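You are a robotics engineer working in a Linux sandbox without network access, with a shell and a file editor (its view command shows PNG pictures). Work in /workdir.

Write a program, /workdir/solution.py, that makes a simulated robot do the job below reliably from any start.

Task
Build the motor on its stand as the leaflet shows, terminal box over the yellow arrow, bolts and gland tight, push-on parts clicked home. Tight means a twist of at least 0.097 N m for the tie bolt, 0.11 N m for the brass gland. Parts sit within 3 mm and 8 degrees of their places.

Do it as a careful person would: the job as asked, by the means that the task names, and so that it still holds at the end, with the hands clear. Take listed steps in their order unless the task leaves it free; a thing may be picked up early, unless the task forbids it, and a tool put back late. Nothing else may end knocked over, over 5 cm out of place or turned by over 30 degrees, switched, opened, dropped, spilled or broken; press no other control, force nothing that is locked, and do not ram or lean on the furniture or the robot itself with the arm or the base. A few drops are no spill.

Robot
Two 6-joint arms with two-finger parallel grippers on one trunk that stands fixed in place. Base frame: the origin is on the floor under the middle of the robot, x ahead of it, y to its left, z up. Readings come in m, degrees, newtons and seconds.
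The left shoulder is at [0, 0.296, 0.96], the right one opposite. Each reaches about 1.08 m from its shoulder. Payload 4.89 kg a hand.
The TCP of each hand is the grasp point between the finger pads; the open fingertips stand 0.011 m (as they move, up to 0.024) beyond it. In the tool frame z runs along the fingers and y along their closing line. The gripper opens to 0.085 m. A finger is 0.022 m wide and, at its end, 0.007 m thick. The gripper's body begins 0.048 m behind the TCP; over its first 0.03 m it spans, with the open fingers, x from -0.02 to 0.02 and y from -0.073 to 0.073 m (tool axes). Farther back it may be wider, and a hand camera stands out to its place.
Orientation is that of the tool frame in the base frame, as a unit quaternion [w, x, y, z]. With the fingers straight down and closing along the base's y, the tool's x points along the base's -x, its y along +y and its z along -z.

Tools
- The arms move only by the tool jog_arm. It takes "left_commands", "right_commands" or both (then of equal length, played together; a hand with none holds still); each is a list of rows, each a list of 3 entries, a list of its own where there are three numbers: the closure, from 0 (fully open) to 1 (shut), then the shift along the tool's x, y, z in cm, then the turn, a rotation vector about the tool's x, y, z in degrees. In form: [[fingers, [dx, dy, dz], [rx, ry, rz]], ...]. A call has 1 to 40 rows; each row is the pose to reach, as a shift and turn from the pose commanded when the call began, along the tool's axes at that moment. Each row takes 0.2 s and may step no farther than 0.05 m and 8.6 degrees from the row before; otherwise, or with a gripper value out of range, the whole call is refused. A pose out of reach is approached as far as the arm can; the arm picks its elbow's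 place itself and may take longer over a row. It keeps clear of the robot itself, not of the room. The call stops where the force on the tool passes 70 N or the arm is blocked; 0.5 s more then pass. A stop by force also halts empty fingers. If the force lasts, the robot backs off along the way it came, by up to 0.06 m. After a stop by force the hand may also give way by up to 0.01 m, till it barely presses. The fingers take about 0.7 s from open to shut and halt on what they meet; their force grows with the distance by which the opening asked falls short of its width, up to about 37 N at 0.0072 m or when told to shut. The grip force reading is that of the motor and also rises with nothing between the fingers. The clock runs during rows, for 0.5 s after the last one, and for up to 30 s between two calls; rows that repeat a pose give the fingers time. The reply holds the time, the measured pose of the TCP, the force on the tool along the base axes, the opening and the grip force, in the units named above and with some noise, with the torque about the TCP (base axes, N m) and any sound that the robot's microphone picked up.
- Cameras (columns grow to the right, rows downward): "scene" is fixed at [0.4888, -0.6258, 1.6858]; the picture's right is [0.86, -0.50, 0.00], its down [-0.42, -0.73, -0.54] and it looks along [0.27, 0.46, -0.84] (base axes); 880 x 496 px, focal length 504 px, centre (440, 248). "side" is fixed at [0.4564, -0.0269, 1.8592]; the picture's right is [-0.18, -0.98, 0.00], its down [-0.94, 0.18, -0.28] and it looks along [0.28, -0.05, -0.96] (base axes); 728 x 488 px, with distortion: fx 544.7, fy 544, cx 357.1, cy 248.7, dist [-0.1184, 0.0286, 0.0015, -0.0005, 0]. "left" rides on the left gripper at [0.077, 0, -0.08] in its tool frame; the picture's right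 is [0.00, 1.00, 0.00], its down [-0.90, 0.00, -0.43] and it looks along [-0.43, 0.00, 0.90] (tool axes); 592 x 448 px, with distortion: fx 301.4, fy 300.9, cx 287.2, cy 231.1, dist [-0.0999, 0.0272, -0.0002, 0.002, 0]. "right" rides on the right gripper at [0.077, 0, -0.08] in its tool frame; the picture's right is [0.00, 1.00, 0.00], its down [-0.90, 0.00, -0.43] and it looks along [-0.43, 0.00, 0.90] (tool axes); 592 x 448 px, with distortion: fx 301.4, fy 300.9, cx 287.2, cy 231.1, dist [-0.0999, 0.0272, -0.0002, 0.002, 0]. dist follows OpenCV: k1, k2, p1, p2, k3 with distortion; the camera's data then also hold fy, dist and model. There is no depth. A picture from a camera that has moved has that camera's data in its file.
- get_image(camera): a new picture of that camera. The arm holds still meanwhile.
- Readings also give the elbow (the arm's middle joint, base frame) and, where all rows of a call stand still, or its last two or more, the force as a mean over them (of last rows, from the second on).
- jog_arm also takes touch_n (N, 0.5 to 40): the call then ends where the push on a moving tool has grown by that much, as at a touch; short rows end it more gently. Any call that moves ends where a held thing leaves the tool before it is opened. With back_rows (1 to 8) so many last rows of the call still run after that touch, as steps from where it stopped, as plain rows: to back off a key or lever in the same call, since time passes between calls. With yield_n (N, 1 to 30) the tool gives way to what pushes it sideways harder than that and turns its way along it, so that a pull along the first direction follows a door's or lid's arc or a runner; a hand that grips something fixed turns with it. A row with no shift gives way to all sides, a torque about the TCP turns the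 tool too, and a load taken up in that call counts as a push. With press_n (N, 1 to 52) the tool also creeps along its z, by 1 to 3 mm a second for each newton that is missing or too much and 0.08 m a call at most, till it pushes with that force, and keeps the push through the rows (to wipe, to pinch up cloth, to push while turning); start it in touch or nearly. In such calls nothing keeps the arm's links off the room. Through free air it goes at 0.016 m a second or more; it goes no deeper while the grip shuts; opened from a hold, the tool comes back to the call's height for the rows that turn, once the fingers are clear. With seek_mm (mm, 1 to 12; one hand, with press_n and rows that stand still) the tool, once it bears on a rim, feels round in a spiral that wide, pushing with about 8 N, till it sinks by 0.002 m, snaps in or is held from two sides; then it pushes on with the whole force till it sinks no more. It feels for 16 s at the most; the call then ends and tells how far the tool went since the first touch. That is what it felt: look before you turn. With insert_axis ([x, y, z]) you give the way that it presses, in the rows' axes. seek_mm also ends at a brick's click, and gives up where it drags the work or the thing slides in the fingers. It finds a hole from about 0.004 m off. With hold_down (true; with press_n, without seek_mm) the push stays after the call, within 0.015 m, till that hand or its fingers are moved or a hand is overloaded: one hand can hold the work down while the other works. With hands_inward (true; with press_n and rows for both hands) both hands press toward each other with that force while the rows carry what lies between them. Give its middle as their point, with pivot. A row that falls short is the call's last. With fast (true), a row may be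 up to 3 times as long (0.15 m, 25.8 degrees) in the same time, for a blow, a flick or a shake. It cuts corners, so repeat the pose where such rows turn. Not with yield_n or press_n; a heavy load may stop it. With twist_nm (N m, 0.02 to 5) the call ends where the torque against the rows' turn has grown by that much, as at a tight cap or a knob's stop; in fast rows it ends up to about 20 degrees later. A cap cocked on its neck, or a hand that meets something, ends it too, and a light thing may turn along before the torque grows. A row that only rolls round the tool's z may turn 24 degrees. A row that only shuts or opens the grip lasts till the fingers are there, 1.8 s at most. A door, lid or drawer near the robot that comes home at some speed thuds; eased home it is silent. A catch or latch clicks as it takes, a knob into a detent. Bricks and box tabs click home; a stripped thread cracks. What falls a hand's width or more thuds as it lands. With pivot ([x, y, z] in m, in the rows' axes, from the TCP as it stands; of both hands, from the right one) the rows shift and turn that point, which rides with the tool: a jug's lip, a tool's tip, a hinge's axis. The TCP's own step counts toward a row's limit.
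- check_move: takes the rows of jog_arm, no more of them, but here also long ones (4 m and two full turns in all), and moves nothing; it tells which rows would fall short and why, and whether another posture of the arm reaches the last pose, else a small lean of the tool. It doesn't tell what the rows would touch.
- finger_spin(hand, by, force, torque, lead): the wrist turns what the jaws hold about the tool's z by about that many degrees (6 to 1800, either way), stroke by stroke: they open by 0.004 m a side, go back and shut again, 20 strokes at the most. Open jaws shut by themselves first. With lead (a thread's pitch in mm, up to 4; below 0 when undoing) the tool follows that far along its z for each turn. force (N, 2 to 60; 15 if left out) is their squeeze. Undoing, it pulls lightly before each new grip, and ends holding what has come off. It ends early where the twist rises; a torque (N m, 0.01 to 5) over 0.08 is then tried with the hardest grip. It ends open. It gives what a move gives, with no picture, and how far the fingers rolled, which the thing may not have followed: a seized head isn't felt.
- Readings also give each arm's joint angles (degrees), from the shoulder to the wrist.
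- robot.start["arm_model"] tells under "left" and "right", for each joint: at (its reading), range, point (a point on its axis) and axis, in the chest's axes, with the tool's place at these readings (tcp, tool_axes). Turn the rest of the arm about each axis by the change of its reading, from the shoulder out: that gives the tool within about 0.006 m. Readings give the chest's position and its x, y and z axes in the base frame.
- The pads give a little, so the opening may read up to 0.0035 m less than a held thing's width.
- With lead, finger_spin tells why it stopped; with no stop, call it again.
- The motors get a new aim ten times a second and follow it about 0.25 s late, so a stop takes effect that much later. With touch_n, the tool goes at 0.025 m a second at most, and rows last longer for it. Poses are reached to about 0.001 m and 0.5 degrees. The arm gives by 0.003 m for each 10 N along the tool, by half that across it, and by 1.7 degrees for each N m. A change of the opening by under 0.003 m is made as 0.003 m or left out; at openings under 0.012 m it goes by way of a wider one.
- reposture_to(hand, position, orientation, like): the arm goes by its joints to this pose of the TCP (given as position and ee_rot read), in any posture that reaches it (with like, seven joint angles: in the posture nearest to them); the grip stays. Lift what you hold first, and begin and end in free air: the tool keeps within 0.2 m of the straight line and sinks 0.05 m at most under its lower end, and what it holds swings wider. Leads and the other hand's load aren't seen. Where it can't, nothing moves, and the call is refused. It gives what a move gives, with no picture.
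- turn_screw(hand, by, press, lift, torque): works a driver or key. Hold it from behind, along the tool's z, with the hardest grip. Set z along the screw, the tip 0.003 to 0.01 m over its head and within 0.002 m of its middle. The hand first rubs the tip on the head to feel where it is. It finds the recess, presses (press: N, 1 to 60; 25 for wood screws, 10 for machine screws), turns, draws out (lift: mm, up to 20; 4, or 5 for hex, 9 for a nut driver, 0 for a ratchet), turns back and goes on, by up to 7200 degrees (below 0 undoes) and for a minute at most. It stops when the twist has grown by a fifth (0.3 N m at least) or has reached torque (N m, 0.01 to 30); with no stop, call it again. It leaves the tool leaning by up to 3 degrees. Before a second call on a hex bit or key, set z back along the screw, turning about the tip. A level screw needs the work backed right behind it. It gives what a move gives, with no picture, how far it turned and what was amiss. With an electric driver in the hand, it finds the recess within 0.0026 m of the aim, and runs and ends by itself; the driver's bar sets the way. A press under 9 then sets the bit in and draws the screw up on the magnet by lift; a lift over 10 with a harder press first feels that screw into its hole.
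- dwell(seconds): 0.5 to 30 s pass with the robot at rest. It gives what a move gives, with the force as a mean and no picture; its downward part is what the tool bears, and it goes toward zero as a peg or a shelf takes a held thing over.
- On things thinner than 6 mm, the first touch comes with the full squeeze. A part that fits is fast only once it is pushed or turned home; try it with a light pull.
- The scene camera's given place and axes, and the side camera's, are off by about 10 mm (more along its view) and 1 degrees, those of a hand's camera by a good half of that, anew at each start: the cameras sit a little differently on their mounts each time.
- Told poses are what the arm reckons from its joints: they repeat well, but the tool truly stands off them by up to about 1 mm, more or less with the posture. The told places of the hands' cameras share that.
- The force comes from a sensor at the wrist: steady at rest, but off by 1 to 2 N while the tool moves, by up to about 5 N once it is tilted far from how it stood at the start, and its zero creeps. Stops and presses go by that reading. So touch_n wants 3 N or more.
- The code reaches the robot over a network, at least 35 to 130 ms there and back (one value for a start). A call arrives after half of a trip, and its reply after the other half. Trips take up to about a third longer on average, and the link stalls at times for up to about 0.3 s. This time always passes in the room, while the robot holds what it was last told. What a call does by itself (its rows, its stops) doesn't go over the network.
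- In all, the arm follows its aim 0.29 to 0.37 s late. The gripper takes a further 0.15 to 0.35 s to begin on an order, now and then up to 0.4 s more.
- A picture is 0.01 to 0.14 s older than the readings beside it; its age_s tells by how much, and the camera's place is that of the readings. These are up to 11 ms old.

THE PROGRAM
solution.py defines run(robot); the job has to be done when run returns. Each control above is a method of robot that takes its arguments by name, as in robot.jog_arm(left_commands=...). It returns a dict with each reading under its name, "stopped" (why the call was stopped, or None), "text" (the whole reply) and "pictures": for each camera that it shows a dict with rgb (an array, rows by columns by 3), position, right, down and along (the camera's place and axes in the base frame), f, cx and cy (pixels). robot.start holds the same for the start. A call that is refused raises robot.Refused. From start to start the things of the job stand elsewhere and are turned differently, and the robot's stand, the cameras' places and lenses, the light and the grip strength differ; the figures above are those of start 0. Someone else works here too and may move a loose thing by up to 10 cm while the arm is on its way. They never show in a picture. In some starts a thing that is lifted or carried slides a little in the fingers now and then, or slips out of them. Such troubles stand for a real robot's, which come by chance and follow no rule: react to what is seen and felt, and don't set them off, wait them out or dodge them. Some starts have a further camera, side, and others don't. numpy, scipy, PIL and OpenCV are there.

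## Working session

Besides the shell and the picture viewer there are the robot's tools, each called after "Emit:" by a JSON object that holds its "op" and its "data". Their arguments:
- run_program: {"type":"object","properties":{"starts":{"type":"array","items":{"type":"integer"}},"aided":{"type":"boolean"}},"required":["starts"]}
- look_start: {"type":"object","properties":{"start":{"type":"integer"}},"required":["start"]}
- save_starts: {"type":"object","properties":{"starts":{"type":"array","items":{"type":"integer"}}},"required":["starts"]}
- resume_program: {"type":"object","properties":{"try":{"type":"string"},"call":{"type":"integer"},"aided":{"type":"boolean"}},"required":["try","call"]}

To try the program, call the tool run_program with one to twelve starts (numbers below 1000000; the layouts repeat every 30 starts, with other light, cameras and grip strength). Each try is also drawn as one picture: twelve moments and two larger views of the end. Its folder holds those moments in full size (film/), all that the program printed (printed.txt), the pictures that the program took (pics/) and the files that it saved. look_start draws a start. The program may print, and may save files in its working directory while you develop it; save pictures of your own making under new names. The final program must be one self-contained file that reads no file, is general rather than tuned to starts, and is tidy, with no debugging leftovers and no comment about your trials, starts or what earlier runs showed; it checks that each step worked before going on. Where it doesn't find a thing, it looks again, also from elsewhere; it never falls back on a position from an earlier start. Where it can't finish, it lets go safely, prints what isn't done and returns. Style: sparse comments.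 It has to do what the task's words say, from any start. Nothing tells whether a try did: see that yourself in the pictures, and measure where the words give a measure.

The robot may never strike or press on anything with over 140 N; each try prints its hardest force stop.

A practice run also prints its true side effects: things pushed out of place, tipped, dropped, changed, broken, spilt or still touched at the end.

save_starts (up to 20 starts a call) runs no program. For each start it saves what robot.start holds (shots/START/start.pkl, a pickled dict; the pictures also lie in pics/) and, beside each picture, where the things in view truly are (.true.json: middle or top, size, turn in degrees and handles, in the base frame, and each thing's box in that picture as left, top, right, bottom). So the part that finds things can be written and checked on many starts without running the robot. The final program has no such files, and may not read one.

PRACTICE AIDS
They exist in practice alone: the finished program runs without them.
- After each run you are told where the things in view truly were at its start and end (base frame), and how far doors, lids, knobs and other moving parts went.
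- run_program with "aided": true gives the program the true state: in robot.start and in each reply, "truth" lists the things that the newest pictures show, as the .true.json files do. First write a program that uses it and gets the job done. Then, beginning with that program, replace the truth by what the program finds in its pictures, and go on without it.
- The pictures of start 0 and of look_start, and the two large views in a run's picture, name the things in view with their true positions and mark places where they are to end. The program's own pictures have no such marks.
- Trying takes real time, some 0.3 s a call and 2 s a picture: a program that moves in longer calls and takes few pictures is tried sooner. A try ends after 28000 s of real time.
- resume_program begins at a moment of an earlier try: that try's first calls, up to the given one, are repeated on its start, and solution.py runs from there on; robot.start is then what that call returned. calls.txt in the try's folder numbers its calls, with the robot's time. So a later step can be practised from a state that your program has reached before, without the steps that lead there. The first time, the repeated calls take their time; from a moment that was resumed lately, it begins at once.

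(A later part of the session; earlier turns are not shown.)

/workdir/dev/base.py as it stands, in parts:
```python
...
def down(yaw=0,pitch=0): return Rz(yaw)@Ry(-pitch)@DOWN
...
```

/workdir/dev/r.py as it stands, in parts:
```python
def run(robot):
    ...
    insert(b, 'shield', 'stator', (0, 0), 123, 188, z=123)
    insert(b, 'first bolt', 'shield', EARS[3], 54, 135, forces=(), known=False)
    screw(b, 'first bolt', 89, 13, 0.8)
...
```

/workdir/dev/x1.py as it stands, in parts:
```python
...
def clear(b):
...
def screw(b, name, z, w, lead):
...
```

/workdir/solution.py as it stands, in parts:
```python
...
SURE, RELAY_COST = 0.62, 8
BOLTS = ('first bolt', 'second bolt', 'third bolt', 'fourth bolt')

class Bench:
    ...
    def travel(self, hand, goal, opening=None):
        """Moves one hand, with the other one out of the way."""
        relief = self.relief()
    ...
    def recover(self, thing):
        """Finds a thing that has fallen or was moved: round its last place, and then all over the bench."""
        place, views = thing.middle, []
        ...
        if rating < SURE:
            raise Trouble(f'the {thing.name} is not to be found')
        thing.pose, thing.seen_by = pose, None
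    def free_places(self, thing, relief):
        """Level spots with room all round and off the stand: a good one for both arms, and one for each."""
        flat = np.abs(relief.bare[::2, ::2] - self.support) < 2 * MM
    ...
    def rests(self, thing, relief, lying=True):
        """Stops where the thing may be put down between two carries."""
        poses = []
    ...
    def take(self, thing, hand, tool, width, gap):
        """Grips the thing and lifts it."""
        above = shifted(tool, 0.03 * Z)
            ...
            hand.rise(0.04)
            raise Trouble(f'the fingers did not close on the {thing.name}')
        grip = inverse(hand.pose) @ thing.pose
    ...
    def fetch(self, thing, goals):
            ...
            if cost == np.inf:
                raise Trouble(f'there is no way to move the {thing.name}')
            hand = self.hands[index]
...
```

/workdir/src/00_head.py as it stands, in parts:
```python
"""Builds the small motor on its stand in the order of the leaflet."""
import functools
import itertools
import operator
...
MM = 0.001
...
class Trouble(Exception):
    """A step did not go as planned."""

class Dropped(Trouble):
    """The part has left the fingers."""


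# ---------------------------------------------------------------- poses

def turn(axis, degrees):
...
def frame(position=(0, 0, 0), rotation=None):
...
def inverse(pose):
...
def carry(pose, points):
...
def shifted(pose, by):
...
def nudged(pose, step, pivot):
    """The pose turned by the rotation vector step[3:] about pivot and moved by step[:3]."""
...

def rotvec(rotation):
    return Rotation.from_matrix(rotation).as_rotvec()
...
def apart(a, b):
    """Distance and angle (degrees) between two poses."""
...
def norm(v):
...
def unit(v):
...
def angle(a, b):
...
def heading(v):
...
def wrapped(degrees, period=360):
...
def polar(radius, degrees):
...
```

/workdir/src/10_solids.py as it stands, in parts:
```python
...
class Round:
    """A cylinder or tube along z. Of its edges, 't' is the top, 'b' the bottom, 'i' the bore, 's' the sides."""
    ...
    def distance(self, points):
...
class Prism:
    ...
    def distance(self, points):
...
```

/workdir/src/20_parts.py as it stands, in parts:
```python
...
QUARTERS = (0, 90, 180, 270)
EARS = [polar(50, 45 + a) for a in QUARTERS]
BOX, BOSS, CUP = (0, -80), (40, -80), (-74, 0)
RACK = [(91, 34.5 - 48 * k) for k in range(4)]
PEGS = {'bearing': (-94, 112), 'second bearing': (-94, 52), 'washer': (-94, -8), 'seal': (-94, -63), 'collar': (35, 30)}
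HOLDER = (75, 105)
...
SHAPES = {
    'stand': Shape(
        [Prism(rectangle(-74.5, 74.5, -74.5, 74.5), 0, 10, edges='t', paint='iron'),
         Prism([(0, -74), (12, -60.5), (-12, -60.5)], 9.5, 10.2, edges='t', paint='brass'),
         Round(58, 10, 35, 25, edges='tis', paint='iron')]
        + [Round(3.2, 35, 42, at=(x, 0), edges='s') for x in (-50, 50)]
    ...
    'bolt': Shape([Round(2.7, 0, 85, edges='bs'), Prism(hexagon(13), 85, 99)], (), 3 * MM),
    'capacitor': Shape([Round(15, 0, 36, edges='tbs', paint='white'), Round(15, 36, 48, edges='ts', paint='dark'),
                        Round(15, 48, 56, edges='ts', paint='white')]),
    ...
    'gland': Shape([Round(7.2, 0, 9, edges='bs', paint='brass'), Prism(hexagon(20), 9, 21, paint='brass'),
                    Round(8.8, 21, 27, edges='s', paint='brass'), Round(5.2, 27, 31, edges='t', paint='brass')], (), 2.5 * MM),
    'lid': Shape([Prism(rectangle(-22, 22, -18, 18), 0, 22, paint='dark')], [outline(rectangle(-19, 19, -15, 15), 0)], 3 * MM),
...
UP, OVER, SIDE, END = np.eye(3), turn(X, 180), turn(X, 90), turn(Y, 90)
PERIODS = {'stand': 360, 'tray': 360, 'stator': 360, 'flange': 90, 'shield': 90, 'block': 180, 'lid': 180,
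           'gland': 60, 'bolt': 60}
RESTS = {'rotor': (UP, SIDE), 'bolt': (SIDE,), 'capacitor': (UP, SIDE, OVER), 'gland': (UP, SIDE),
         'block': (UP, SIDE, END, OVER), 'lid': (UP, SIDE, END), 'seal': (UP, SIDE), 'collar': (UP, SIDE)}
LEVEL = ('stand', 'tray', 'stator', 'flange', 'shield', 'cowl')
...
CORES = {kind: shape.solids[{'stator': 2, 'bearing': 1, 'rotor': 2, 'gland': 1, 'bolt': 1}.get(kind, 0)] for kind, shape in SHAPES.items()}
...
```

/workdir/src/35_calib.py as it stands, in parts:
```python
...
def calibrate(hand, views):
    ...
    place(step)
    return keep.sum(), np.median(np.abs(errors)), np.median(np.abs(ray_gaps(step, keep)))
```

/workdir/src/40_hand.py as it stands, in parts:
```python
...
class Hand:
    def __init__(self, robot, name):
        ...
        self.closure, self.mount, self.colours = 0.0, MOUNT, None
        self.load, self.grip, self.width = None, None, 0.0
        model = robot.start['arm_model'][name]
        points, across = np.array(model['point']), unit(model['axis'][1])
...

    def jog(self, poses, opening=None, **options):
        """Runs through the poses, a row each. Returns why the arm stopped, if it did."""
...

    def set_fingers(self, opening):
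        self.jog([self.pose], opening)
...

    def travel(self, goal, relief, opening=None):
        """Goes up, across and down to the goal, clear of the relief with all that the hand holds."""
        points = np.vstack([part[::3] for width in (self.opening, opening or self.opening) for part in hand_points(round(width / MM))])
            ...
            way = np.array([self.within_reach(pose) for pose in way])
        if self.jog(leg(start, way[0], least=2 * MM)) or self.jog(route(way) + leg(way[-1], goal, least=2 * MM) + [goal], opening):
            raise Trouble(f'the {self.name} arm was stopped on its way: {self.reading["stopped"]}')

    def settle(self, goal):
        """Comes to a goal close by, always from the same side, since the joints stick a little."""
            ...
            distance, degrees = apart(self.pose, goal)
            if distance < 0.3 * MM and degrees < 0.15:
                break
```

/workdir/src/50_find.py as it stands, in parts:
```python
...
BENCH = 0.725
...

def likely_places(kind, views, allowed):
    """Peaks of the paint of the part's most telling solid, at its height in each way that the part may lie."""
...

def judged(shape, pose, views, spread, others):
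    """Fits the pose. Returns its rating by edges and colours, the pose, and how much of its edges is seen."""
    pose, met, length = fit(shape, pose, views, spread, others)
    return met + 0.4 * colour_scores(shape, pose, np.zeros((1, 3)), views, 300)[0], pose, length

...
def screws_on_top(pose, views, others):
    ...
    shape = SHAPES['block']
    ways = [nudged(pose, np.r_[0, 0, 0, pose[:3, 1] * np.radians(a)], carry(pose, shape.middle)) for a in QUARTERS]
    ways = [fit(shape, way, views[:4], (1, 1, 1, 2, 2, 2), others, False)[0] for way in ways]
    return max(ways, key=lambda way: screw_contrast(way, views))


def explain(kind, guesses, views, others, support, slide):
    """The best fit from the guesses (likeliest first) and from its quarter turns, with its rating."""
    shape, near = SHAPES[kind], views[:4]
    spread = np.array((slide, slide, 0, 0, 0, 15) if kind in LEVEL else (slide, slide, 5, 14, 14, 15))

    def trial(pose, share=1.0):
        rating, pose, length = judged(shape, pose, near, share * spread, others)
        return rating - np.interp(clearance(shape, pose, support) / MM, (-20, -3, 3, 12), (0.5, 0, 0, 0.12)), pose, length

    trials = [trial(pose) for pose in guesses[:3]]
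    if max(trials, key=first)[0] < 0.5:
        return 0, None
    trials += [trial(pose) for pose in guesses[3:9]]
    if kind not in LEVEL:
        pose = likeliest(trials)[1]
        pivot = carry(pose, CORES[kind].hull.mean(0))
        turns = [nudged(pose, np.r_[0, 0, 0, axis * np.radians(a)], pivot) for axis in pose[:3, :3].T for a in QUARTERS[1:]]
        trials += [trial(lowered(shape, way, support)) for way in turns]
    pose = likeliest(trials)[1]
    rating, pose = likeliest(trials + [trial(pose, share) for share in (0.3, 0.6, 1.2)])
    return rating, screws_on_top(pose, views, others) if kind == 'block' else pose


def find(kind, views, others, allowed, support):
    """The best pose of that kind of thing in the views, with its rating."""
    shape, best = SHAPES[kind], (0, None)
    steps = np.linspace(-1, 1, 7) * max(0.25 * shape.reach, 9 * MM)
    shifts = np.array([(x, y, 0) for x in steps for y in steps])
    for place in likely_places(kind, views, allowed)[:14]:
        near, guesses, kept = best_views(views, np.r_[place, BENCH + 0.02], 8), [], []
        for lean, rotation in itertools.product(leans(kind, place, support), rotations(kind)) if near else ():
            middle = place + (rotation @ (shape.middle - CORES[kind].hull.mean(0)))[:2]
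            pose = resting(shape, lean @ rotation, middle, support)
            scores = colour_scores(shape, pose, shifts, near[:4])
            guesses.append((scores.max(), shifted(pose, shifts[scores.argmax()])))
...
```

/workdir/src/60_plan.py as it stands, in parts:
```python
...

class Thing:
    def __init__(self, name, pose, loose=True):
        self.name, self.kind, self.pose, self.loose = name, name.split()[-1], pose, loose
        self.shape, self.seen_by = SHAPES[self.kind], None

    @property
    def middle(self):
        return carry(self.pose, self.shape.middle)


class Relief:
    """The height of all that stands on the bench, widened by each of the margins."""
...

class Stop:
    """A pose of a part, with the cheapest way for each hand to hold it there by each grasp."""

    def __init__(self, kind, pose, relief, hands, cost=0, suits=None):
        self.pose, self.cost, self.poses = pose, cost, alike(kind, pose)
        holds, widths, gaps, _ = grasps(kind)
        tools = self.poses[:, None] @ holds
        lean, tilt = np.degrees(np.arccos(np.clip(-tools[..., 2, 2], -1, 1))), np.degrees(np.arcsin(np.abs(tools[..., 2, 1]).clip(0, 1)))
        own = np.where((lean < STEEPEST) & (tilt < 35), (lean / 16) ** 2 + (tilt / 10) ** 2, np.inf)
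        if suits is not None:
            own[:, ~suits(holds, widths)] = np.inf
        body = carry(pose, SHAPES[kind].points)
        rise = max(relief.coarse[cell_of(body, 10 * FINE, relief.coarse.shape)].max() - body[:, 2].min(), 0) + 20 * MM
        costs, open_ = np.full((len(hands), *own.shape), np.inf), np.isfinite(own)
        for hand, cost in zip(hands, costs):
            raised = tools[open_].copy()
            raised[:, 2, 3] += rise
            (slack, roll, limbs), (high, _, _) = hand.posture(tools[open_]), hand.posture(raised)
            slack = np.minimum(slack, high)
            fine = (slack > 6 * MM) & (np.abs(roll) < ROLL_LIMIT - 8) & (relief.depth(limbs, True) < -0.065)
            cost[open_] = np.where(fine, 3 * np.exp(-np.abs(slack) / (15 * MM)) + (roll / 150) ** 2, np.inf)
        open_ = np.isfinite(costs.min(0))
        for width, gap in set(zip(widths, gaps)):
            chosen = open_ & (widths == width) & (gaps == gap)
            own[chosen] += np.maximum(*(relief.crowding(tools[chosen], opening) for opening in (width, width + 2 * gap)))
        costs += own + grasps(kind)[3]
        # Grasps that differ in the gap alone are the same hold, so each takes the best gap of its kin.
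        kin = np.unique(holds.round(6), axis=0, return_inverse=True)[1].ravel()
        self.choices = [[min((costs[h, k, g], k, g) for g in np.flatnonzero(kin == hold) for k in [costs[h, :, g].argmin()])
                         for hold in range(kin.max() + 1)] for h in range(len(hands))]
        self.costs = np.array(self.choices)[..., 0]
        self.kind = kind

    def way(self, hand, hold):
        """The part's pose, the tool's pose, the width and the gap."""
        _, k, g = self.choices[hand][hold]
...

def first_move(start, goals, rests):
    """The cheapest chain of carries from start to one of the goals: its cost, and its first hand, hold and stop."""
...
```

View /workdir/tmp/a.png

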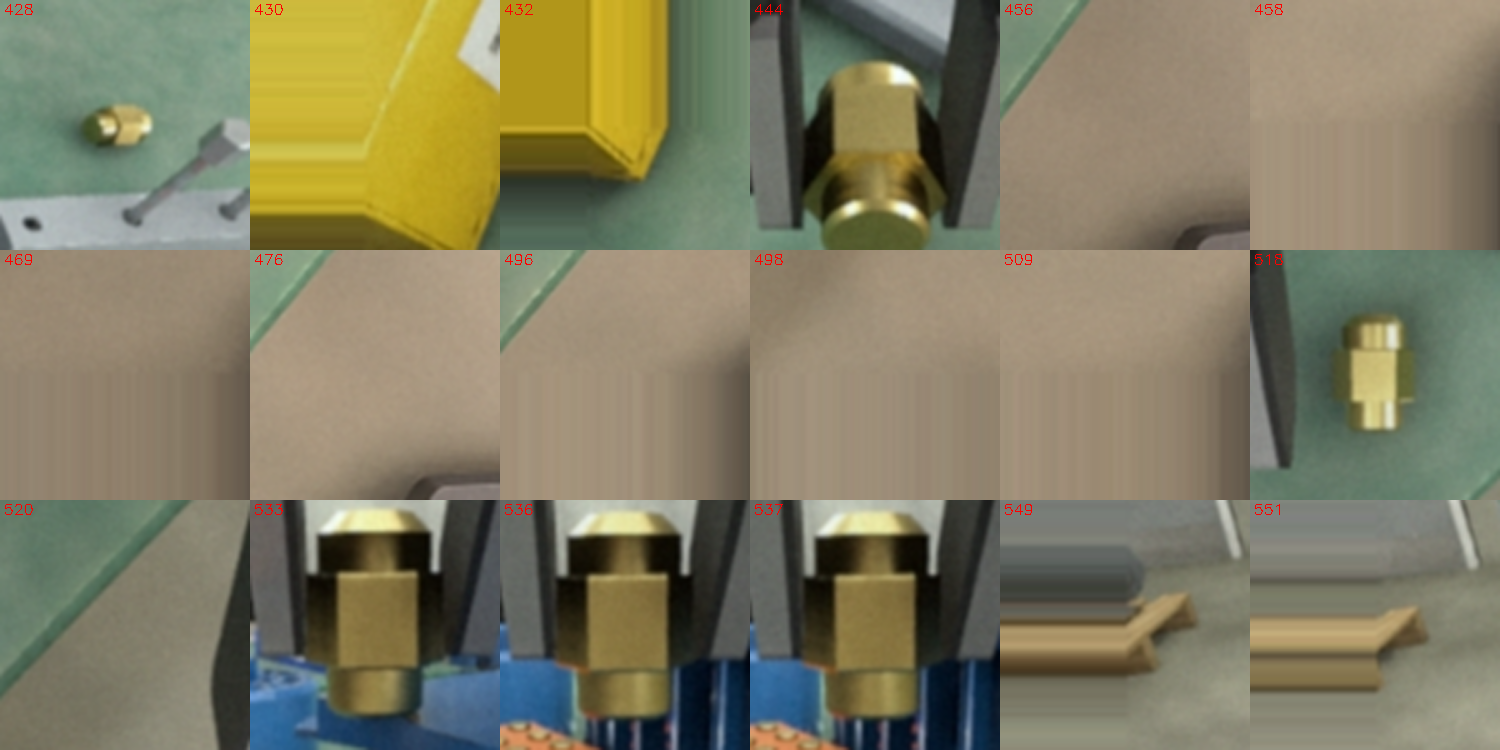

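```bash
cd /workdir && python - <<'E'
p='src/00_head.py'; s=open(p).read()
s=s.replace("import functools\n","import collections\nimport functools\n")
s=s.replace('''

class Dropped(Trouble):
    """The part has left the fingers."""
''','')
s=s.replace('''def rotvec(rotation):''','''def swung(pose, axis, degrees, pivot):
    return nudged(pose, np.r_[0, 0, 0, np.radians(degrees) * unit(axis)], pivot)


def rotvec(rotation):''')
open(p,'w').write(s)

p='src/20_parts.py'; s=open(p).read()
s=s.replace("Round(8.8, 21, 27, edges='s', paint='brass')","Round(8.8, 21, 27, edges='ts', paint='brass')")
open(p,'w').write(s)

p='src/40_hand.py'; s=open(p).read()
s=s.replace('''        self.load, self.grip, self.width = None, None, 0.0
''','''        self.load, self.grip, self.width, self.clicked = None, None, 0.0, False
''')
i=s.index('    def jog('); j=s.index('    def set_fingers')
s=s[:i]+'''    def strain(self, tools, relief, rise):
        """For each tool pose, the cost of the arm's posture there and that much higher up."""
        raised = tools.copy()
        raised[:, 2, 3] += rise
        slack, roll, limbs = self.posture(tools)
        slack = np.minimum(slack, self.posture(raised)[0])
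        fine = (slack > 6 * MM) & (np.abs(roll) < ROLL_LIMIT - 8) & (relief.depth(limbs, True) < -0.065)
        return np.where(fine, 3 * np.exp(-np.abs(slack) / (15 * MM)) + (roll / 150) ** 2, np.inf)

    @property
    def foot(self):
        return (self.pose @ self.grip)[2, 3]

    def command(self, control, **arguments):
        try:
            self.reading = getattr(self.robot, control)(**arguments)
        except self.robot.Refused as refusal:
            raise Trouble(f'the {self.name} arm refused: {refusal}') from refusal
        self.clicked |= any(word in self.reading['text'].partition('heard:')[2] for word in ('snap', 'click'))
        if self.load and ('left the tool' in (self.reading['stopped'] or '') or self.opening < self.width / 2):
            thing = self.give_up_load()
            thing.lost = True
            raise Trouble(f'the {thing.name} slipped out of the fingers')

    def give_up_load(self):
        thing, self.load = self.load, None
        thing.pose = self.pose @ self.grip
        return thing

    def jog(self, poses, opening=None, **options):
        """Runs through the poses, a row each. Returns why the arm stopped, if it did."""
        if opening is not None:
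            self.closure = float(np.interp(opening, OPENINGS, CLOSURES))
        poses = list(poses)
        while poses:
            back, rows = inverse(self.pose), []
            while poses and len(rows) < 40:
                step = back @ poses[0]
                spin = np.degrees(rotvec(step[:3, :3]))
                if rows and norm(spin) > 120:
                    break
                rows.append([self.closure, (100 * step[:3, 3]).tolist(), spin.tolist()])
                poses.pop(0)
            self.command('jog_arm', **{f'{self.name}_commands': rows}, **options)
            if self.reading['stopped']:
                return self.reading['stopped']
        return None

    def press(self, force, rows=6, **options):
        """Pushes straight down with that force."""
        self.jog([self.pose] * rows, press_n=force, insert_axis=(-self.pose[2, :3]).tolist(), **options)

    def spin(self, turns, pitch, torque):
        """Screws in what is between the fingers. Returns whether the torque was reached."""
        self.command('finger_spin', hand=self.name, by=360 * turns, torque=torque, lead=pitch)
        self.closure = float(np.interp(self.opening, OPENINGS, CLOSURES))
        return 'rose to the torque' in self.reading['text']

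'''+s[j:]
s=s.replace('''    def travel(self, goal, relief, opening=None):
        """Goes up, across and down to the goal, clear of the relief with all that the hand holds."""''','''    def travel(self, goal, relief, opening=None, land=True):
        """Goes up, across and down to the goal, clear of the relief with all that the hand holds.
        Without land, it stays as high over the goal as it must to keep clear."""''')
s=s.replace('''        if self.jog(leg(start, way[0], least=2 * MM)) or self.jog(route(way) + leg(way[-1], goal, least=2 * MM) + [goal], opening):''','''        goal = goal if land else way[-1]
        if self.jog(leg(start, way[0], least=2 * MM)) or self.jog(route(way) + leg(way[-1], goal, least=2 * MM) + [goal], opening):''')
s=s.replace('''    def settle(self, goal):''','''    def settle(self, goal, tolerance=0.4 * MM):''')
s=s.replace('''            if distance < 0.3 * MM and degrees < 0.15:''','''            if distance + degrees * MM < 1.5 * tolerance:''')
open(p,'w').write(s)

p='src/50_find.py'; s=open(p).read()
s=s.replace("nudged(pose, np.r_[0, 0, 0, pose[:3, 1] * np.radians(a)], carry(pose, shape.middle))","swung(pose, pose[:3, 1], a, carry(pose, shape.middle))")
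s=s.replace("    return max(ways, key=lambda way: screw_contrast(way, views))","    return max(ways, key=lambda way: screw_contrast(way, views) - (way[2, 2] < -0.7))")
i=s.index('def explain'); j=s.index('def find(kind')
s=s[:i]+'''def explain(kind, guesses, views, others, support, slide):
    """The best fit from the guesses (likeliest first) and from its quarter turns, with its rating."""
    shape, free = SHAPES[kind], np.array((slide, slide, 5, 14, 14, 15))
    usual = free * (1, 1, 0, 0, 0, 1) if kind in LEVEL else free

    def trial(pose, spread, doubt=0.0):
        rating, pose, length = judged(shape, pose, views[:4], spread, others)
        return rating - doubt - np.interp(clearance(shape, pose, support) / MM, (-20, -3, 3, 12), (0.5, 0, 0, 0.1)), pose, length

    trials = [trial(pose, usual) for pose in guesses[:3]]
    if max(trials, key=first)[0] < 0.45:
        return 0, None
    trials += [trial(pose, usual) for pose in guesses[3:9]]
    pose = likeliest(trials)[1]
    if kind in LEVEL:
        trials.append(trial(pose, free / 2, 0.08))
    else:
        turns = [swung(pose, axis, a, centre_of(kind, pose)) for axis in pose[:3, :3].T for a in QUARTERS[1:]]
        trials += [trial(lowered(shape, way, support), free, 0.03) for way in turns]
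    pose = likeliest(trials)[1]
    rating, pose = likeliest(trials + [trial(pose, share * usual) for share in (0.3, 0.6, 1.2)])
    return rating, screws_on_top(pose, views, others) if kind == 'block' else pose


def tidied(kind, pose, support):
    """The pose set level and down on the support, where it nearly is."""
    up, facet = pose[2, :3], {60: 60, 180: 90}.get(PERIODS.get(kind), 1e-6)
    flat = np.sign(up[2]) * Z if abs(up[2]) > 0.7 else np.r_[polar(1, heading(up) - wrapped(heading(up) - 90, facet)), 0]
    if angle(up, flat) < 4.5:
        pose = swung(pose, np.cross(pose[:3, :3] @ flat, Z), angle(up, flat), centre_of(kind, pose))
    return lowered(SHAPES[kind], pose, support) if abs(clearance(SHAPES[kind], pose, support)) < 3.5 * MM else pose


'''+s[j:]
s=s.replace('''def likely_places''','''def centre_of(kind, pose):
    return carry(pose, CORES[kind].hull.mean(0))


def likely_places''')
open(p,'w').write(s)

p='src/60_plan.py'; s=open(p).read()
i=s.index('class Thing'); j=s.index('class Relief')
s=s[:i]+'''class Thing:
    def __init__(self, name, pose, lost=False):
        self.name, self.kind, self.pose, self.lost = name, name.split()[-1], pose, lost
        self.shape, self.seen_by, self.loose = SHAPES[self.kind], None, name not in ('tray', 'stand')

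    @property
    def middle(self):
        return carry(self.pose, self.shape.middle)


'''+s[j:]
i=s.index('class Stop'); j=s.index('def first_move')
s=s[:i]+'''class Stop:
    """A pose of a part, with the cheapest way for each hand to hold it there by each grasp.
    With a guide, the part goes into or over that thing for the last `depth` of its way down."""

    def __init__(self, kind, pose, relief, hands, cost=0, guide=None, depth=0, holds=None):
        self.cost, self.guide, self.depth, self.poses = cost, guide, depth, alike(kind, pose)
        self.holds, self.widths, self.gaps, extra = holds or grasps(kind)
        tools = self.poses[:, None] @ self.holds
        lean, tilt = angle(tools[..., :3, 2], -Z), np.abs(90 - angle(tools[..., :3, 1], Z))
        own = np.where((lean < STEEPEST) & (tilt < 35), (lean / 16) ** 2 + (tilt / 10) ** 2 + extra, np.inf)
        if kind == 'rotor' and pose[2, 2] < 0.9:
            own[:, self.widths < 0.02] = np.inf  # a lying rotor would swing down from a grip on its shaft
        body = carry(pose, SHAPES[kind].points)
        rise = max(relief.depth(body), 0) + 20 * MM
        costs, possible = np.full((len(hands), *own.shape), np.inf), np.isfinite(own)
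        for hand, strain in zip(hands, costs):
            strain[possible] = hand.strain(tools[possible], relief, rise)
        possible = np.isfinite(costs.min(0))
        for width, gap in set(zip(self.widths, self.gaps)):
            chosen = possible & (self.widths == width) & (self.gaps == gap)
            own[chosen] += np.maximum(*(relief.crowding(tools[chosen], opening) for opening in (width, width + 2 * gap)))
        costs += own
        # Grasps that differ in the gap alone are the same hold, so each takes the best gap of its kin.
        kin = np.unique(self.holds.round(6), axis=0, return_inverse=True)[1].ravel()
        self.choices = [[min((costs[h, k, g], k, g) for g in np.flatnonzero(kin == hold) for k in [costs[h, :, g].argmin()])
                         for hold in range(kin.max() + 1)] for h in range(len(hands))]
        self.costs = np.array(self.choices)[..., 0]

    def way(self, hand, hold):
        """The part's pose, the tool's pose, the width and the gap."""
        _, k, g = self.choices[hand][hold]
        return self.poses[k], self.poses[k] @ self.holds[g], self.widths[g], self.gaps[g]


'''+s[j:]
open(p,'w').write(s)
E
cat > src/70_cell.py <<'E'


# ---------------------------------------------------------------- what is where on the bench

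# Each hand's viewpoints (x, y, yaw, pitch): a first round, and a second one for what the first has missed.
ROUNDS = (((0.8, 0.54, -70, 0), (0.78, 0.4, 0, 0), (0.76, 0.12, -10, 0), (0.8, 0.02, 70, 0), (0.9, 0.12, 135, 12), (0.93, 0.4, 160, 15)),
          ((0.88, 0.58, 60, 8), (0.9, 0.28, 0, 10), (0.86, 0, -30, 10), (0.62, 0, -20, 0), (0.62, 0.26, 20, 0), (0.64, 0.55, 0, 0)))
FREE_STANDING = ('flange', 'cowl', 'stator', 'shield', 'fan', 'block', 'lid', 'gland', 'capacitor', 'rotor')
BOLTS = ('first bolt', 'second bolt', 'third bolt', 'fourth bolt')
SURE = 0.65


class Bench:
    def __init__(self, robot):
        self.hands = [Hand(robot, name) for name in ('left', 'right')]
        self.things = {}
        self.ground = np.full(2 * np.array(GRID.shape[:2]), BENCH + 0.19, np.float32)
        self.support = np.full(GRID.shape[:2], BENCH)
        self.outline = None

    def known(self, *without):
        left_out = (*without, *(hand.load for hand in self.hands))
        return [thing for thing in self.things.values() if thing not in left_out and not thing.lost]

    def scenery(self, *without):
        return [(thing.shape, thing.pose) for thing in self.known(*without)]

    def relief(self, *without):
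        return Relief(self.ground, self.scenery(*without))

    def park(self, hand):
        aside = frame((0.45, 0.62 * hand.side, 1.03), DOWN)
        if apart(hand.pose, aside)[0] > 0.02:
            hand.travel(aside, self.relief())

    def travel(self, hand, goal, opening=None, land=True):
        """Moves one hand, with the other one out of the way."""
        self.park(self.hands[hand is self.hands[0]])
        hand.travel(goal, self.relief(), opening, land)

    def look_at(self, hand, point, rotation, height, offset, opening=None):
        """A picture of the point from that height, with the camera that far ahead of it along the tool's x."""
        eye = point + height * Z + offset * unit(np.cross(rotation[:, 1], -Z))
        self.travel(hand, hand.within_reach(frame(eye - rotation @ hand.mount[:3, 3], rotation)), opening, land=False)
        return hand.look()

    def overview(self, viewpoints):
        views = []
        for hand in self.hands:
            for x, y, yaw, pitch in viewpoints:
                goal = frame((x, y * hand.side, 1.03), turn(Y, -pitch) @ turn(Z, yaw * hand.side) @ DOWN)
                self.travel(hand, goal, WIDE, land=False)
                views.append(hand.look())
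        return views

    def survey(self):
        views = self.overview(ROUNDS[0])
        for hand in self.hands:
            own = [view for view in views if view.hand is hand]
            calibrate(hand, own)
            hand.colours = colour_table(own)
        outline, backdrop = bench_map(views)
        self.outline = outline & ~backdrop
        for name in ('tray', 'stand'):
            self.things[name] = thing = Thing(name, np.eye(4), lost=True)
            if not self.search(thing, views, self.outline):
                views += self.overview(ROUNDS[1])
                if not self.search(thing, views, self.outline):
                    raise Trouble(f'the {name} is not to be found')
            inside = carry(inverse(thing.pose), np.dstack([GRID, self.support + 5 * MM]))
            self.support[thing.shape.solids[0].distance(inside) < 0] = BENCH + 10 * MM
        tray = self.things['tray'].pose
        for name, at in PEGS.items():
            self.things[name] = Thing(name, tray @ frame(np.r_[at, 22] * MM))
        for name, at in zip(BOLTS, RACK):
            self.things[name] = Thing(name, tray @ frame(np.r_[at, 10] * MM))
        for name in FREE_STANDING:
            self.things[name] = Thing(name, self.things['stand'].pose, lost=True)
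        if not self.search_lost(views, self.outline):
            self.search_lost(views + self.overview(ROUNDS[1]), self.outline)
        slope = cv2.distanceTransform(backdrop.astype(np.uint8), cv2.DIST_L2, 3) * CELL * 2
        self.ground = (BENCH + backdrop * np.minimum(0.05 + slope, 0.29)).astype(np.float32).repeat(2, 0).repeat(2, 1)

    def search(self, thing, views, allowed):
        others = self.scenery(thing)
        for view in views:
            draw_ground(view, others, self.outline)
        rating, pose = find(thing.kind, views, others, allowed, self.support)
        note('search', thing, pose, rating, views=views)
        if rating > SURE:
            thing.pose, thing.lost, thing.seen_by = tidied(thing.kind, pose, self.support), False, None
        return not thing.lost

    def search_lost(self, views, allowed):
        return all([self.search(thing, views, allowed) for thing in self.things.values() if thing.lost])

    def confirm(self, thing, views):
        """Fits a loose thing near where it was. Returns whether it is still there."""
        others = self.scenery(thing)
        for view in views:
            draw_ground(view, others, self.outline)
        rating, pose = explain(thing.kind, [thing.pose], views, others, self.support, 5)
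        note('confirm', thing, pose, rating, views=views)
        thing.lost = rating < SURE
        if not thing.lost:
            # Heights are known better than they are seen.
            drop = (centre_of(thing.kind, pose) - centre_of(thing.kind, thing.pose))[2]
            thing.pose = tidied(thing.kind, shifted(pose, -drop * Z * (abs(drop) < 2 * MM)), self.support)
        return not thing.lost

    def inspect(self, thing, hand, tool, opening):
        """Looks at a loose thing from near by, before that hand takes it."""
        point = np.r_[thing.middle[:2], max(tool[2, 3], thing.middle[2] + 0.02)]
        views = [self.look_at(hand, point, tool[:3, :3], height, offset, opening) for height, offset in ((0.19, 0), (0.15, 0.08))]
        while self.confirm(thing, views):
            if thing.kind != 'block' or screw_contrast(thing.pose, views) > 0 or thing.pose[2, 2] < -0.7 or len(views) > 4:
                thing.seen_by = hand.name
                return
            views.append(self.look_at(hand, point, turn(Z, heading(thing.pose[:3, 2]) + 180) @ DOWN, 0.15, 0.11))

    def recover(self, thing):
        """Finds a thing that has fallen or was moved: round its last place, and then all over the bench."""
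        place = np.r_[thing.middle[:2], BENCH]
        hand = min(self.hands, key=lambda hand: norm(hand.shoulder - place))
        views = [self.look_at(hand, place, turn(Y, -pitch) @ turn(Z, yaw) @ DOWN, 0.33, 0.06, WIDE)
                 for yaw, pitch in ((-120, 10), (0, 0), (120, 10))]
        for other in self.known():
            if other.loose and norm(other.middle[:2] - place[:2]) < 0.1:
                self.confirm(other, views)
        self.search_lost(views, self.outline & (norm(GRID - place[:2]) < 0.2))
        for viewpoints in ROUNDS:
            if any(other.lost for other in self.things.values()):
                views += self.overview(viewpoints)
                self.search_lost(views, self.outline)
        if thing.lost:
            raise Trouble(f'the {thing.name} is not to be found')
E
cat > src/75_carry.py <<'E'


# ---------------------------------------------------------------- carrying things

RELAY_COST, LOOK_COST = 8, 3


class Carrier(Bench):
    def free_places(self, thing, relief):
        """Level spots with room all round and off the stand: a good one for both arms, and one for each."""
        flat = np.abs(relief.bare[::2, ::2] - self.support) < 2 * MM
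        flat &= self.outline & (norm(GRID - self.things['stand'].pose[:2, 3]) > 0.135)
        room = cv2.distanceTransform(flat.astype(np.uint8), cv2.DIST_L2, 5) * CELL
        even = cv2.dilate(self.support, disc(1)) == cv2.erode(self.support, disc(1))
        size = np.ptp(thing.shape.points, axis=0).max() / 2
        room[cv2.distanceTransform(even.astype(np.uint8), cv2.DIST_L2, 5) * CELL < size + 8 * MM] = -9
        merit = np.minimum(room, size + 0.045) - 0.04 * norm(GRID - thing.middle[:2])
        far = [np.maximum(norm(GRID - hand.shoulder[:2]) - 0.8, 0) for hand in self.hands]
        places = []
        for cost in (np.maximum(*far), *far):
            cell = np.unravel_index(np.argmax(merit - 0.3 * cost), merit.shape)
            if room[cell] > size + 5 * MM and all(norm(GRID[cell] - other) > 0.04 for other in places):
                places.append(GRID[cell])
        return places

    def rests(self, thing, relief, holds=None):
        """Stops where the thing may be put down between two carries."""
        stops, tray = [], self.things['tray']
        stop = functools.partial(Stop, thing.kind, relief=relief, hands=self.hands, cost=RELAY_COST, holds=holds)
        places = self.free_places(thing, relief)
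        for rest in RESTS.get(thing.kind, (UP,)):
            upright = abs(rest[2, 2]) > 0.9
            if upright and thing.kind == 'rotor':
                stops.append(stop(tray.pose @ frame(np.r_[HOLDER, 10] * MM), guide=tray, depth=45 * MM))
                continue
            turns = range(0, max(PERIODS.get(thing.kind, 0), 1), 30) if upright else range(0, 360, 45)
            stops += [stop(resting(thing.shape, turn(Z, a) @ rest, place, self.support)) for place in places for a in turns]
        return stops

    def plan(self, thing, goals, *without):
        """The cost of getting the thing to a goal, whether one carry does it, and the first carry."""
        relief = self.relief(thing, *without)
        start, ends = Stop(thing.kind, thing.pose, relief, self.hands), goals(relief)
        start.costs += [[LOOK_COST * (thing.seen_by not in (None, hand.name))] for hand in self.hands]
        cost, index, hold, stop = first_move(start, ends, [])
        if cost > 1.5 * RELAY_COST:
            cost, index, hold, stop = first_move(start, ends, self.rests(thing, relief))
        return cost, stop in ends, self.hands[index], start.way(index, hold), stop, stop.way(index, hold)

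    def move(self, thing, goals, may_clear=True):
        """Carries the thing to one of the goals, putting it down on the way for another grip if need be."""
        for _ in range(14):
            if thing.lost:
                self.recover(thing)
            cost, direct, hand, (pose, tool, width, gap), stop, (end, _, _, end_gap) = self.plan(thing, goals)
            note('plan', thing.name, hand.name, cost, 'lean', round(angle(tool[:3, 2], -Z)), 'width', round(width / MM), gap / MM, end_gap / MM, 'direct' if direct else 'relay', end[:3, 3] / MM)
            if cost == np.inf:
                self.make_room(thing, goals, may_clear)
            elif thing.seen_by != hand.name:
                self.inspect(thing, hand, tool, width + 2 * gap)
            else:
                thing.pose = pose
                self.take(thing, hand, tool, width, gap)
                self.deliver(hand, stop, end, width + 2 * end_gap)
                if direct:
                    return hand
        raise Trouble(f'the {thing.name} could not be got to its place')

    def make_room(self, thing, goals, may_clear):
        """Moves away the loose neighbour that keeps the hand from taking or placing the thing."""
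        spots = np.array([thing.middle, self.things['stand'].middle])[:, :2]
        for other in self.known(thing) if may_clear else ():
            if other.loose and norm(spots - other.middle[:2]).min() < 0.17 and self.plan(thing, goals, other)[0] < np.inf:
                return self.set_aside(other)
        thing.lost = True
        raise Trouble(f'there is no way to move the {thing.name}')

    def set_aside(self, thing):
        def elsewhere(relief):
            return self.rests(thing, Relief(relief.bare, [(thing.shape, thing.pose)]))

        self.move(thing, elsewhere, may_clear=False)

    def take(self, thing, hand, tool, width, gap):
        """Grips the thing and lifts it."""
        above = shifted(tool, 0.03 * Z)
        self.travel(hand, above, width + 2 * gap)
        hand.settle(above, gap / 5)
        thing.seen_by = None
        blocked = hand.feel(tool, 7, 3 * MM) and apart(hand.pose, tool)[0] > 2.5 * MM
        if not blocked:
            hand.set_fingers(0)
        if blocked or not width - 4.5 * MM < hand.opening < width + 3.5 * MM:
            hand.set_fingers(width + 2 * gap)
            hand.rise(0.04)
            raise Trouble(f'the fingers did not close on the {thing.name}')
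        grip = inverse(hand.pose) @ thing.pose
        grip[1, 3] -= carry(grip, carry(inverse(thing.pose), tool[:3, 3]))[1]
        hand.load, hand.grip, hand.width = thing, grip, hand.opening
        hand.rise(max(self.relief().depth(carry(thing.pose, thing.shape.points)) * (thing.kind in ('bolt', 'rotor')), 0) + 0.025)
        self.check_grip(hand)

    def check_grip(self, hand, view=None):
        """Finds how the load sits in the fingers now. It is trouble if it has turned in them."""
        view, thing = view or hand.look(), hand.load
        rating, pose = held_pose(thing.kind, view, self.scenery())
        turned_by = apart(pose, view.tool @ hand.grip)[1]
        note('grip', thing, pose, rating, 'turned', turned_by, (pose - view.tool @ hand.grip)[:3, 3] / MM, views=[view])
        hand.grip = inverse(view.tool) @ pose
        if turned_by > 12 or rating < 0.45:
            raise Trouble(f'the {thing.name} sits badly in the fingers')

    def deliver(self, hand, stop, pose, opening):
        if stop.guide:
            self.insert(hand, pose, stop.guide, stop.depth)
        else:
            self.travel(hand, shifted(pose @ inverse(hand.grip), 0.025 * Z))
            self.check_grip(hand)
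            self.touch_down(hand, pose)
        self.let_go(hand, opening)

    def touch_down(self, hand, pose):
        tool = pose @ inverse(hand.grip)
        if not hand.jog(leg(hand.pose, shifted(tool, 5 * MM * Z), 5 * MM), touch_n=6):
            hand.feel(shifted(tool, -12 * MM * Z), 3, 0.8 * MM)

    def let_go(self, hand, opening):
        hand.give_up_load()
        hand.set_fingers(opening)
        hand.rise(0.03)

    def unload(self, hand):
        """Puts the load down on a free spot, as nearly level as the grip allows."""
        thing, index = hand.load, self.hands.index(hand)
        thing.pose, relief = hand.pose @ hand.grip, self.relief()
        holds = [np.array([value]) for value in (inverse(hand.grip), hand.width, 6 * MM, 0)]
        stops = [stop for stop in self.rests(thing, relief, holds) if stop.costs[index, 0] < np.inf and not stop.guide]
        if stops:
            pose = min(stops, key=lambda stop: stop.costs[index, 0]).way(index, 0)[0]
        else:
            place = min(self.free_places(thing, relief), key=lambda place: norm(place - hand.shoulder[:2]))
            pose = resting(thing.shape, thing.pose[:3, :3], place, self.support)
        self.travel(hand, shifted(pose @ inverse(hand.grip), 0.04 * Z))
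        self.touch_down(hand, pose)
        self.let_go(hand, hand.width + 12 * MM)

    def aim(self, hand, pose, guide, height):
        """Brings the load that high over its place and sights both. Returns the place as it is seen."""
        tool = shifted(pose @ inverse(hand.grip), height * Z)
        ahead = unit(np.cross(tool[:3, 1], -Z))
        self.travel(hand, hand.within_reach(shifted(tool, 0.01 * Z - 0.07 * ahead)), land=False)
        views = [hand.look()]
        self.travel(hand, tool)
        views.append(hand.look())
        self.check_grip(hand, views[1])
        seen, met, length = fit(guide.shape, guide.pose, views, (1.5, 1.5, 1, 0, 0, 0.7 * (guide.kind in PERIODS)), self.scenery(guide))
        seen[2, 3] = guide.pose[2, 3]
        note('guide', guide, seen, met, length, (seen - guide.pose)[:3, 3] / MM, views=views)
        return seen @ inverse(guide.pose) @ pose

    def insert(self, hand, pose, guide, depth):
        """Lowers the load into or over the guide till it is at the pose."""
        for _ in range(3):
            place = self.aim(hand, pose, guide, depth + 0.025)
            hand.settle(shifted(place @ inverse(hand.grip), (depth + 7 * MM) * Z))
            if self.sink(hand, pose[2, 3]):
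                return
            hand.rise(pose[2, 3] + depth + 0.02 - hand.foot)
        raise Trouble(f'the {hand.load.name} does not go in')

    def sink(self, hand, floor):
        """Presses the load down, feeling for the hole wherever it stops short. Returns whether it got to the floor."""
        seeks = 0
        while (left := hand.foot - floor) > 1.5 * MM and seeks < 3:
            hand.press(7, int(min(left / MM, 78) / 2.5) + 6)
            note('pressed', (hand.foot - floor) / MM)
            if hand.foot - floor > max(left - 2 * MM, 1.5 * MM):
                self.check_grip(hand)
                if hand.foot - floor > 1.5 * MM:
                    hand.press(14, 5, seek_mm=3 + seeks)
                    note('sought', (hand.foot - floor) / MM)
                    seeks += 1
        return -5 * MM < hand.foot - floor < 2.4 * MM
E
cat > src/80_job.py <<'E'


# ---------------------------------------------------------------- the job

# The parts in the leaflet's order: what each goes into or over, its place on the stand,
# and the heights of its foot (mm) where it starts to go in and where it comes to rest.
Step = collections.namedtuple('Step', 'name guide at mouth rest')
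AXIS = (0, 0)
STEPS = (
    Step('flange', 'stand', AXIS, 42, 35), Step('bearing', 'flange', AXIS, 55, 47.6),
    Step('stator', 'flange', AXIS, 52, 43), Step('rotor', 'stator', AXIS, 76, 12.6),
    Step('second bearing', 'rotor', AXIS, 188, 122.6), Step('washer', 'rotor', AXIS, 188, 132.6),
    Step('shield', 'rotor', AXIS, 188, 118),
    *(Step(name, 'shield', EARS[k], 130, 51) for name, k in zip(BOLTS, (0, 2, 1, 3))),
    Step('capacitor', 'stator', CUP, 77, 47), Step('block', 'stator', BOX, 91, 69), Step('gland', 'stator', BOSS, 92, 92),
    Step('lid', 'stator', BOX, 103, 87), Step('seal', 'rotor', AXIS, 188, 144), Step('fan', 'rotor', AXIS, 188, 153),
    Step('collar', 'rotor', AXIS, 188, 180), Step('cowl', 'rotor', AXIS, 190, 127),
)
# Height of the foot when tight, pitch, torque, height and width of the grip, and the fingers' heading at the start.
Screw = collections.namedtuple('Screw', 'seat pitch torque grip width heading')
SCREWS = {'bolt': Screw(45, 1.0, 0.14, 89, 13, 0), 'gland': Screw(87, 1.5, 0.15, 13, 20, 20)}
# The opening of the fingers for the push: those that push along the shaft stand astride it.
PUSH_FITS = {'flange': 30, 'bearing': 16, 'second bearing': 13, 'washer': 13, 'shield': 20, 'capacitor': 0, 'block': 0, 'lid': 0, 'seal': 12, 'fan': 12, 'collar': 12, 'cowl': 0}
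PUSH = 36
TRIES = 8


def fingertip_holds(kind, opening):
    """Tool poses that put the fingertips' lowest edge on the middle of the part's top, in the form of grasps."""
    top, tools = SHAPES[kind].points[:, 2].max() * Z, []
    for yaw, lean in itertools.product(range(0, PERIODS.get(kind, 30), 30), (0, 8, -8, 16, -16, 24, -24)):
        rotation = turn(Z, yaw) @ turn(Y, lean) @ DOWN
        tools.append(frame(top - rotation @ (-7 * MM * np.sign(lean), 0, tip_depth(opening)), rotation))
    return [np.array(tools), *np.tile([[opening], [0], [0]], len(tools))]


class Builder(Carrier):
    def place_of(self, step, height):
        """The part's pose with its foot at that height (mm), lined up with its guide."""
        guide, stand = self.things[step.guide], self.things['stand']
        keyed = guide if guide.kind in PERIODS else self.things['stator']
        yaw = heading(stand.pose[:3, 0])
        yaw += wrapped(heading(keyed.pose[:3, 0]) - yaw, 90)
        return frame((*guide.pose[:2, 3], BENCH), turn(Z, yaw)) @ frame(np.r_[step.at, height] * MM)

    def clear_stand(self):
        """Sets aside what stands where the motor will be."""
        stand = self.things['stand'].pose
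        motor = Relief(0 * self.ground, [(SHAPES[kind], stand) for kind in ('flange', 'stator')]).levels[-1]
        for thing in self.known():
            if thing.loose and motor[cell_of(carry(thing.pose, thing.shape.points), FINE, motor.shape)].max() > BENCH:
                self.set_aside(thing)

    def install(self, step):
        thing = self.things[step.name]

        def goals(relief):
            heights = [step.rest + above for above in (0, 2, 4.5, 7, 10) if step.rest + above < step.mouth - 2 or not above]
            return [Stop(thing.kind, self.place_of(step, height), relief, self.hands, 0.7 * (height - step.rest),
                         self.things[step.guide], (step.mouth - height) * MM) for height in heights]

        if norm(thing.pose[:2, 3] - self.place_of(step, 0)[:2, 3]) > 0.02 or not self.seated(step):
            thing.loose = True
            if not self.seated(step, self.move(thing, goals)):
                raise Trouble(f'the {thing.name} is not in its place')
        if thing.kind in SCREWS:
            self.tighten(step, SCREWS[thing.kind])
        if thing.name in PUSH_FITS:
            self.push_home(step, PUSH_FITS[thing.name] * MM)

    def seated(self, step, hand=None):
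        """Looks whether the part is down in its place, and notes where it is if not."""
        thing, place = self.things[step.name], self.place_of(step, step.rest)
        rotation = hand.pose[:3, :3] if hand else turn(Y, -10) @ DOWN
        hand = hand or min(self.hands, key=lambda hand: norm(hand.shoulder - place[:3, 3]))
        top = carry(place, thing.shape.points[:, 2].max() * Z)
        views = [self.look_at(hand, top, rotation, height, offset) for height, offset in ((0.14, 0.11), (0.16, 0))]
        ways = alike(thing.kind, place)
        expected = min(ways, key=lambda way: apart(way, thing.pose)[1])
        rating, pose = pose_on_axis(thing.kind, expected, (step.mouth - step.rest) * MM, views, self.scenery(thing))
        offset = centre_of(thing.kind, pose) - centre_of(thing.kind, expected)
        note('seated', thing, pose, rating, offset / MM, views=views)
        lowest = (SCREWS[thing.kind].seat - step.rest if thing.kind in SCREWS else 0) - 3.5
        thing.lost, thing.seen_by = rating < 0.5, None
        thing.loose = thing.lost or norm(offset[:2]) > 4 * MM or not lowest < offset[2] / MM < 3 or angle(pose[:3, 2], Z) > 5
        if not thing.lost:
            thing.pose = pose
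        if not thing.loose:
            height = place[2, 3] + (min(offset[2], 0) if thing.kind in SCREWS else 0)
            thing.pose = frame((*(place[:2, 3] + offset[:2] / 2), height), turn(Z, heading(pose[:3, 0])))
        return not thing.loose

    def fingertips_on(self, thing, opening):
        """Sets fingertips lightly on top of the thing. Returns the hand and a function for the height of the thing's foot."""
        stop = Stop(thing.kind, shifted(thing.pose, 2 * MM * Z), self.relief(thing), self.hands, holds=fingertip_holds(thing.kind, opening))
        if stop.costs.min() == np.inf:
            raise Trouble(f'the top of the {thing.name} is out of reach')
        index, hold = np.unravel_index(stop.costs.argmin(), stop.costs.shape)
        hand, (pose, tool, _, _) = self.hands[index], stop.way(index, hold)
        above = shifted(tool, 0.018 * Z)
        self.travel(hand, above, opening)
        hand.settle(above)
        hand.press(5, 14)
        return hand, lambda: (hand.pose @ inverse(tool) @ pose)[2, 3]

    def push_home(self, step, opening):
        thing = self.things[step.name]
        hand, foot = self.fingertips_on(thing, opening)
        note('touch', thing.name, (foot() - BENCH) / MM)
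        for force in (12, 24, PUSH, 46):
            hand.press(force, 8)
            note('push', force, (foot() - BENCH) / MM, hand.clicked, versus(SPY, thing.kind, thing.pose))
        hand.press(3, 8)
        note('eased', (foot() - BENCH) / MM)
        hand.rise(0.03)
        hand.set_fingers(0.06)

    def spinning_pose(self, thing, screw):
        """The hand that can stand most nearly upright over a screw, and its pose."""
        head = carry(thing.pose, screw.grip * MM * Z)
        yaw = heading(head - self.things['stand'].middle) + screw.heading
        for lean, hand in itertools.product(np.arange(0, 14, 0.5), self.hands):
            tilt = turn(unit(np.cross(head - hand.shoulder, Z)), lean)
            rotations = [tilt @ turn(Z, yaw + a) @ DOWN for a in (0, 180)]
            tools = [frame(head - rotation[:, 2] * tip_depth(screw.width * MM), rotation) for rotation in rotations]
            tool = min(tools, key=lambda tool: abs(hand.posture(tool)[1]))
            if hand.posture(shifted(tool, 0.02 * Z))[0] > 5 * MM:
                return hand, tool
        raise Trouble(f'the {thing.name} is out of reach')

    def tighten(self, step, screw):
        thing = self.things[step.name]
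        hand, tool = self.spinning_pose(thing, screw)
        note('spin', thing.name, hand.name, 'lean', angle(tool[:3, 2], -Z))
        above = shifted(tool, 0.02 * Z)
        self.travel(hand, above, (screw.width + 12) * MM)
        hand.settle(above)
        if hand.feel(tool, 5, 3 * MM) and apart(hand.pose, tool)[0] > 2.5 * MM:
            raise Trouble(f'the fingers did not get round the {thing.name}')
        turns = ((thing.pose[2, 3] - BENCH) / MM - screw.seat) / screw.pitch + 2.5
        tight = any(hand.spin(turns / 2, screw.pitch, screw.torque) for _ in range(2))
        hand.rise(0.025)
        hand, foot = self.fingertips_on(thing, 0)
        thing.pose[2, 3] = foot()
        note('screwed', tight, (foot() - BENCH) / MM, versus(SPY, thing.kind, thing.pose))
        hand.rise(0.025)
        if not tight or abs((thing.pose[2, 3] - BENCH) / MM - screw.seat) > 2:
            raise Trouble(f'the {thing.name} is not tight')

    def free_hands(self):
        for hand in self.hands:
            if hand.load:
                self.unload(hand)

    def persist(self, action, *arguments):
        """Tries an action again after trouble, with empty hands."""
        for left in reversed(range(TRIES)):
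            try:
                self.free_hands()
                return action(*arguments)
            except Trouble as trouble:
                print(f'Trouble: {trouble}.')
                note('TROUBLE', str(trouble))
                if not left:
                    raise

    def withdraw(self):
        for hand in self.hands:
            self.persist(self.park, hand)


def run(robot):
    builder, to_do = Builder(robot), list(STEPS)
    try:
        builder.survey()
        while to_do:
            if builder.things['stator'].loose:
                builder.persist(builder.clear_stand)
            builder.persist(builder.install, to_do[0])
            to_do.pop(0)
            note('DONE', len(STEPS) - len(to_do))
        print('The motor is built.')
    except Trouble as trouble:
        print(f'Stopped, as {trouble}. Not done: {", ".join(step.name for step in to_do)}.')
    try:
        builder.withdraw()
    except Trouble as trouble:
        print(f'The hands are not clear, as {trouble}.')
E
cat >> src/50_find.py <<'E'


def held_pose(kind, view, others):
    """The pose of the part between the fingers, with its rating. It may have slid, or swung about the closing line."""
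    (shape, pose), view.held = view.held[0], []
    draw_ground(view, [])
    closing, pads = view.tool[:3, 1], carry(view.tool, (tip_depth(view.opening) - 5 * MM) * Z)
    across = unit(np.cross(closing, Z))
    axes = np.c_[across, closing, np.cross(across, closing)]

    def trial(pose, spread, doubt):
        rating, pose, length = judged(shape, pose, [view], spread, others, axes)
        return rating - doubt, pose, length

    trials = [trial(pose, (1.5, 0.5, 1, 1, 2, 1), 0), trial(shifted(pose, -4 * MM * Z), (4, 0.5, 8, 1.5, 7, 2), 0.06)]
    trials += [trial(swung(shifted(pose, -3 * MM * Z), closing, a, pads), (6, 0.5, 7, 1, 12, 2), 0.15)
               for a in (-80, -60, -40, -20, 20, 40, 60, 80)]
    if kind == 'gland':
        trials.append(trial(swung(pose, closing, 180, centre_of(kind, pose)), (2, 0.5, 2, 1, 3, 1), 0.05))
    note('held', *[f'{t[0]:.2f}' for t in trials])
    rating, pose = likeliest(trials)
    view.held = [(shape, pose)]
    return rating, pose


def pose_on_axis(kind, pose, height, views, others):
    """The best fit of a part at that pose, or stuck up to that much above it, with its rating."""
    shape, yaw = SHAPES[kind], 30 if PERIODS.get(kind) == 60 else 2 * (kind in PERIODS)
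    for view in views:
        draw_ground(view, [])
    trials = [judged(shape, pose, views, (1.5, 1.5, 2, 1.5, 1.5, yaw), others)]
    for rise in np.arange(-4 * MM, height + 8 * MM, 8 * MM):
        rating, stuck, length = judged(shape, shifted(pose, rise * Z), views, (4, 4, 5, 12, 12, yaw), others)
        trials.append((rating - 0.08, stuck, length))
    note('axis', *[f'{t[0]:.2f}' for t in trials])
    return likeliest(trials)
E
python - <<'E'
p='/workdir/src/50_find.py'; s=open(p).read()
s=s.replace('''def judged(shape, pose, views, spread, others):''','''def judged(shape, pose, views, spread, others, axes=UP):''').replace("    pose, met, length = fit(shape, pose, views, spread, others)\n    return met","    pose, met, length = fit(shape, pose, views, spread, others, axes=axes)\n    return met")
open(p,'w').write(s)
p='/workdir/src/35_calib.py'; s=open(p).read()
s=s.replace("    return keep.sum(), np.median(np.abs(errors)), np.median(np.abs(ray_gaps(step, keep)))\n","")
open(p,'w').write(s)
E
```

```text
(no output)
```

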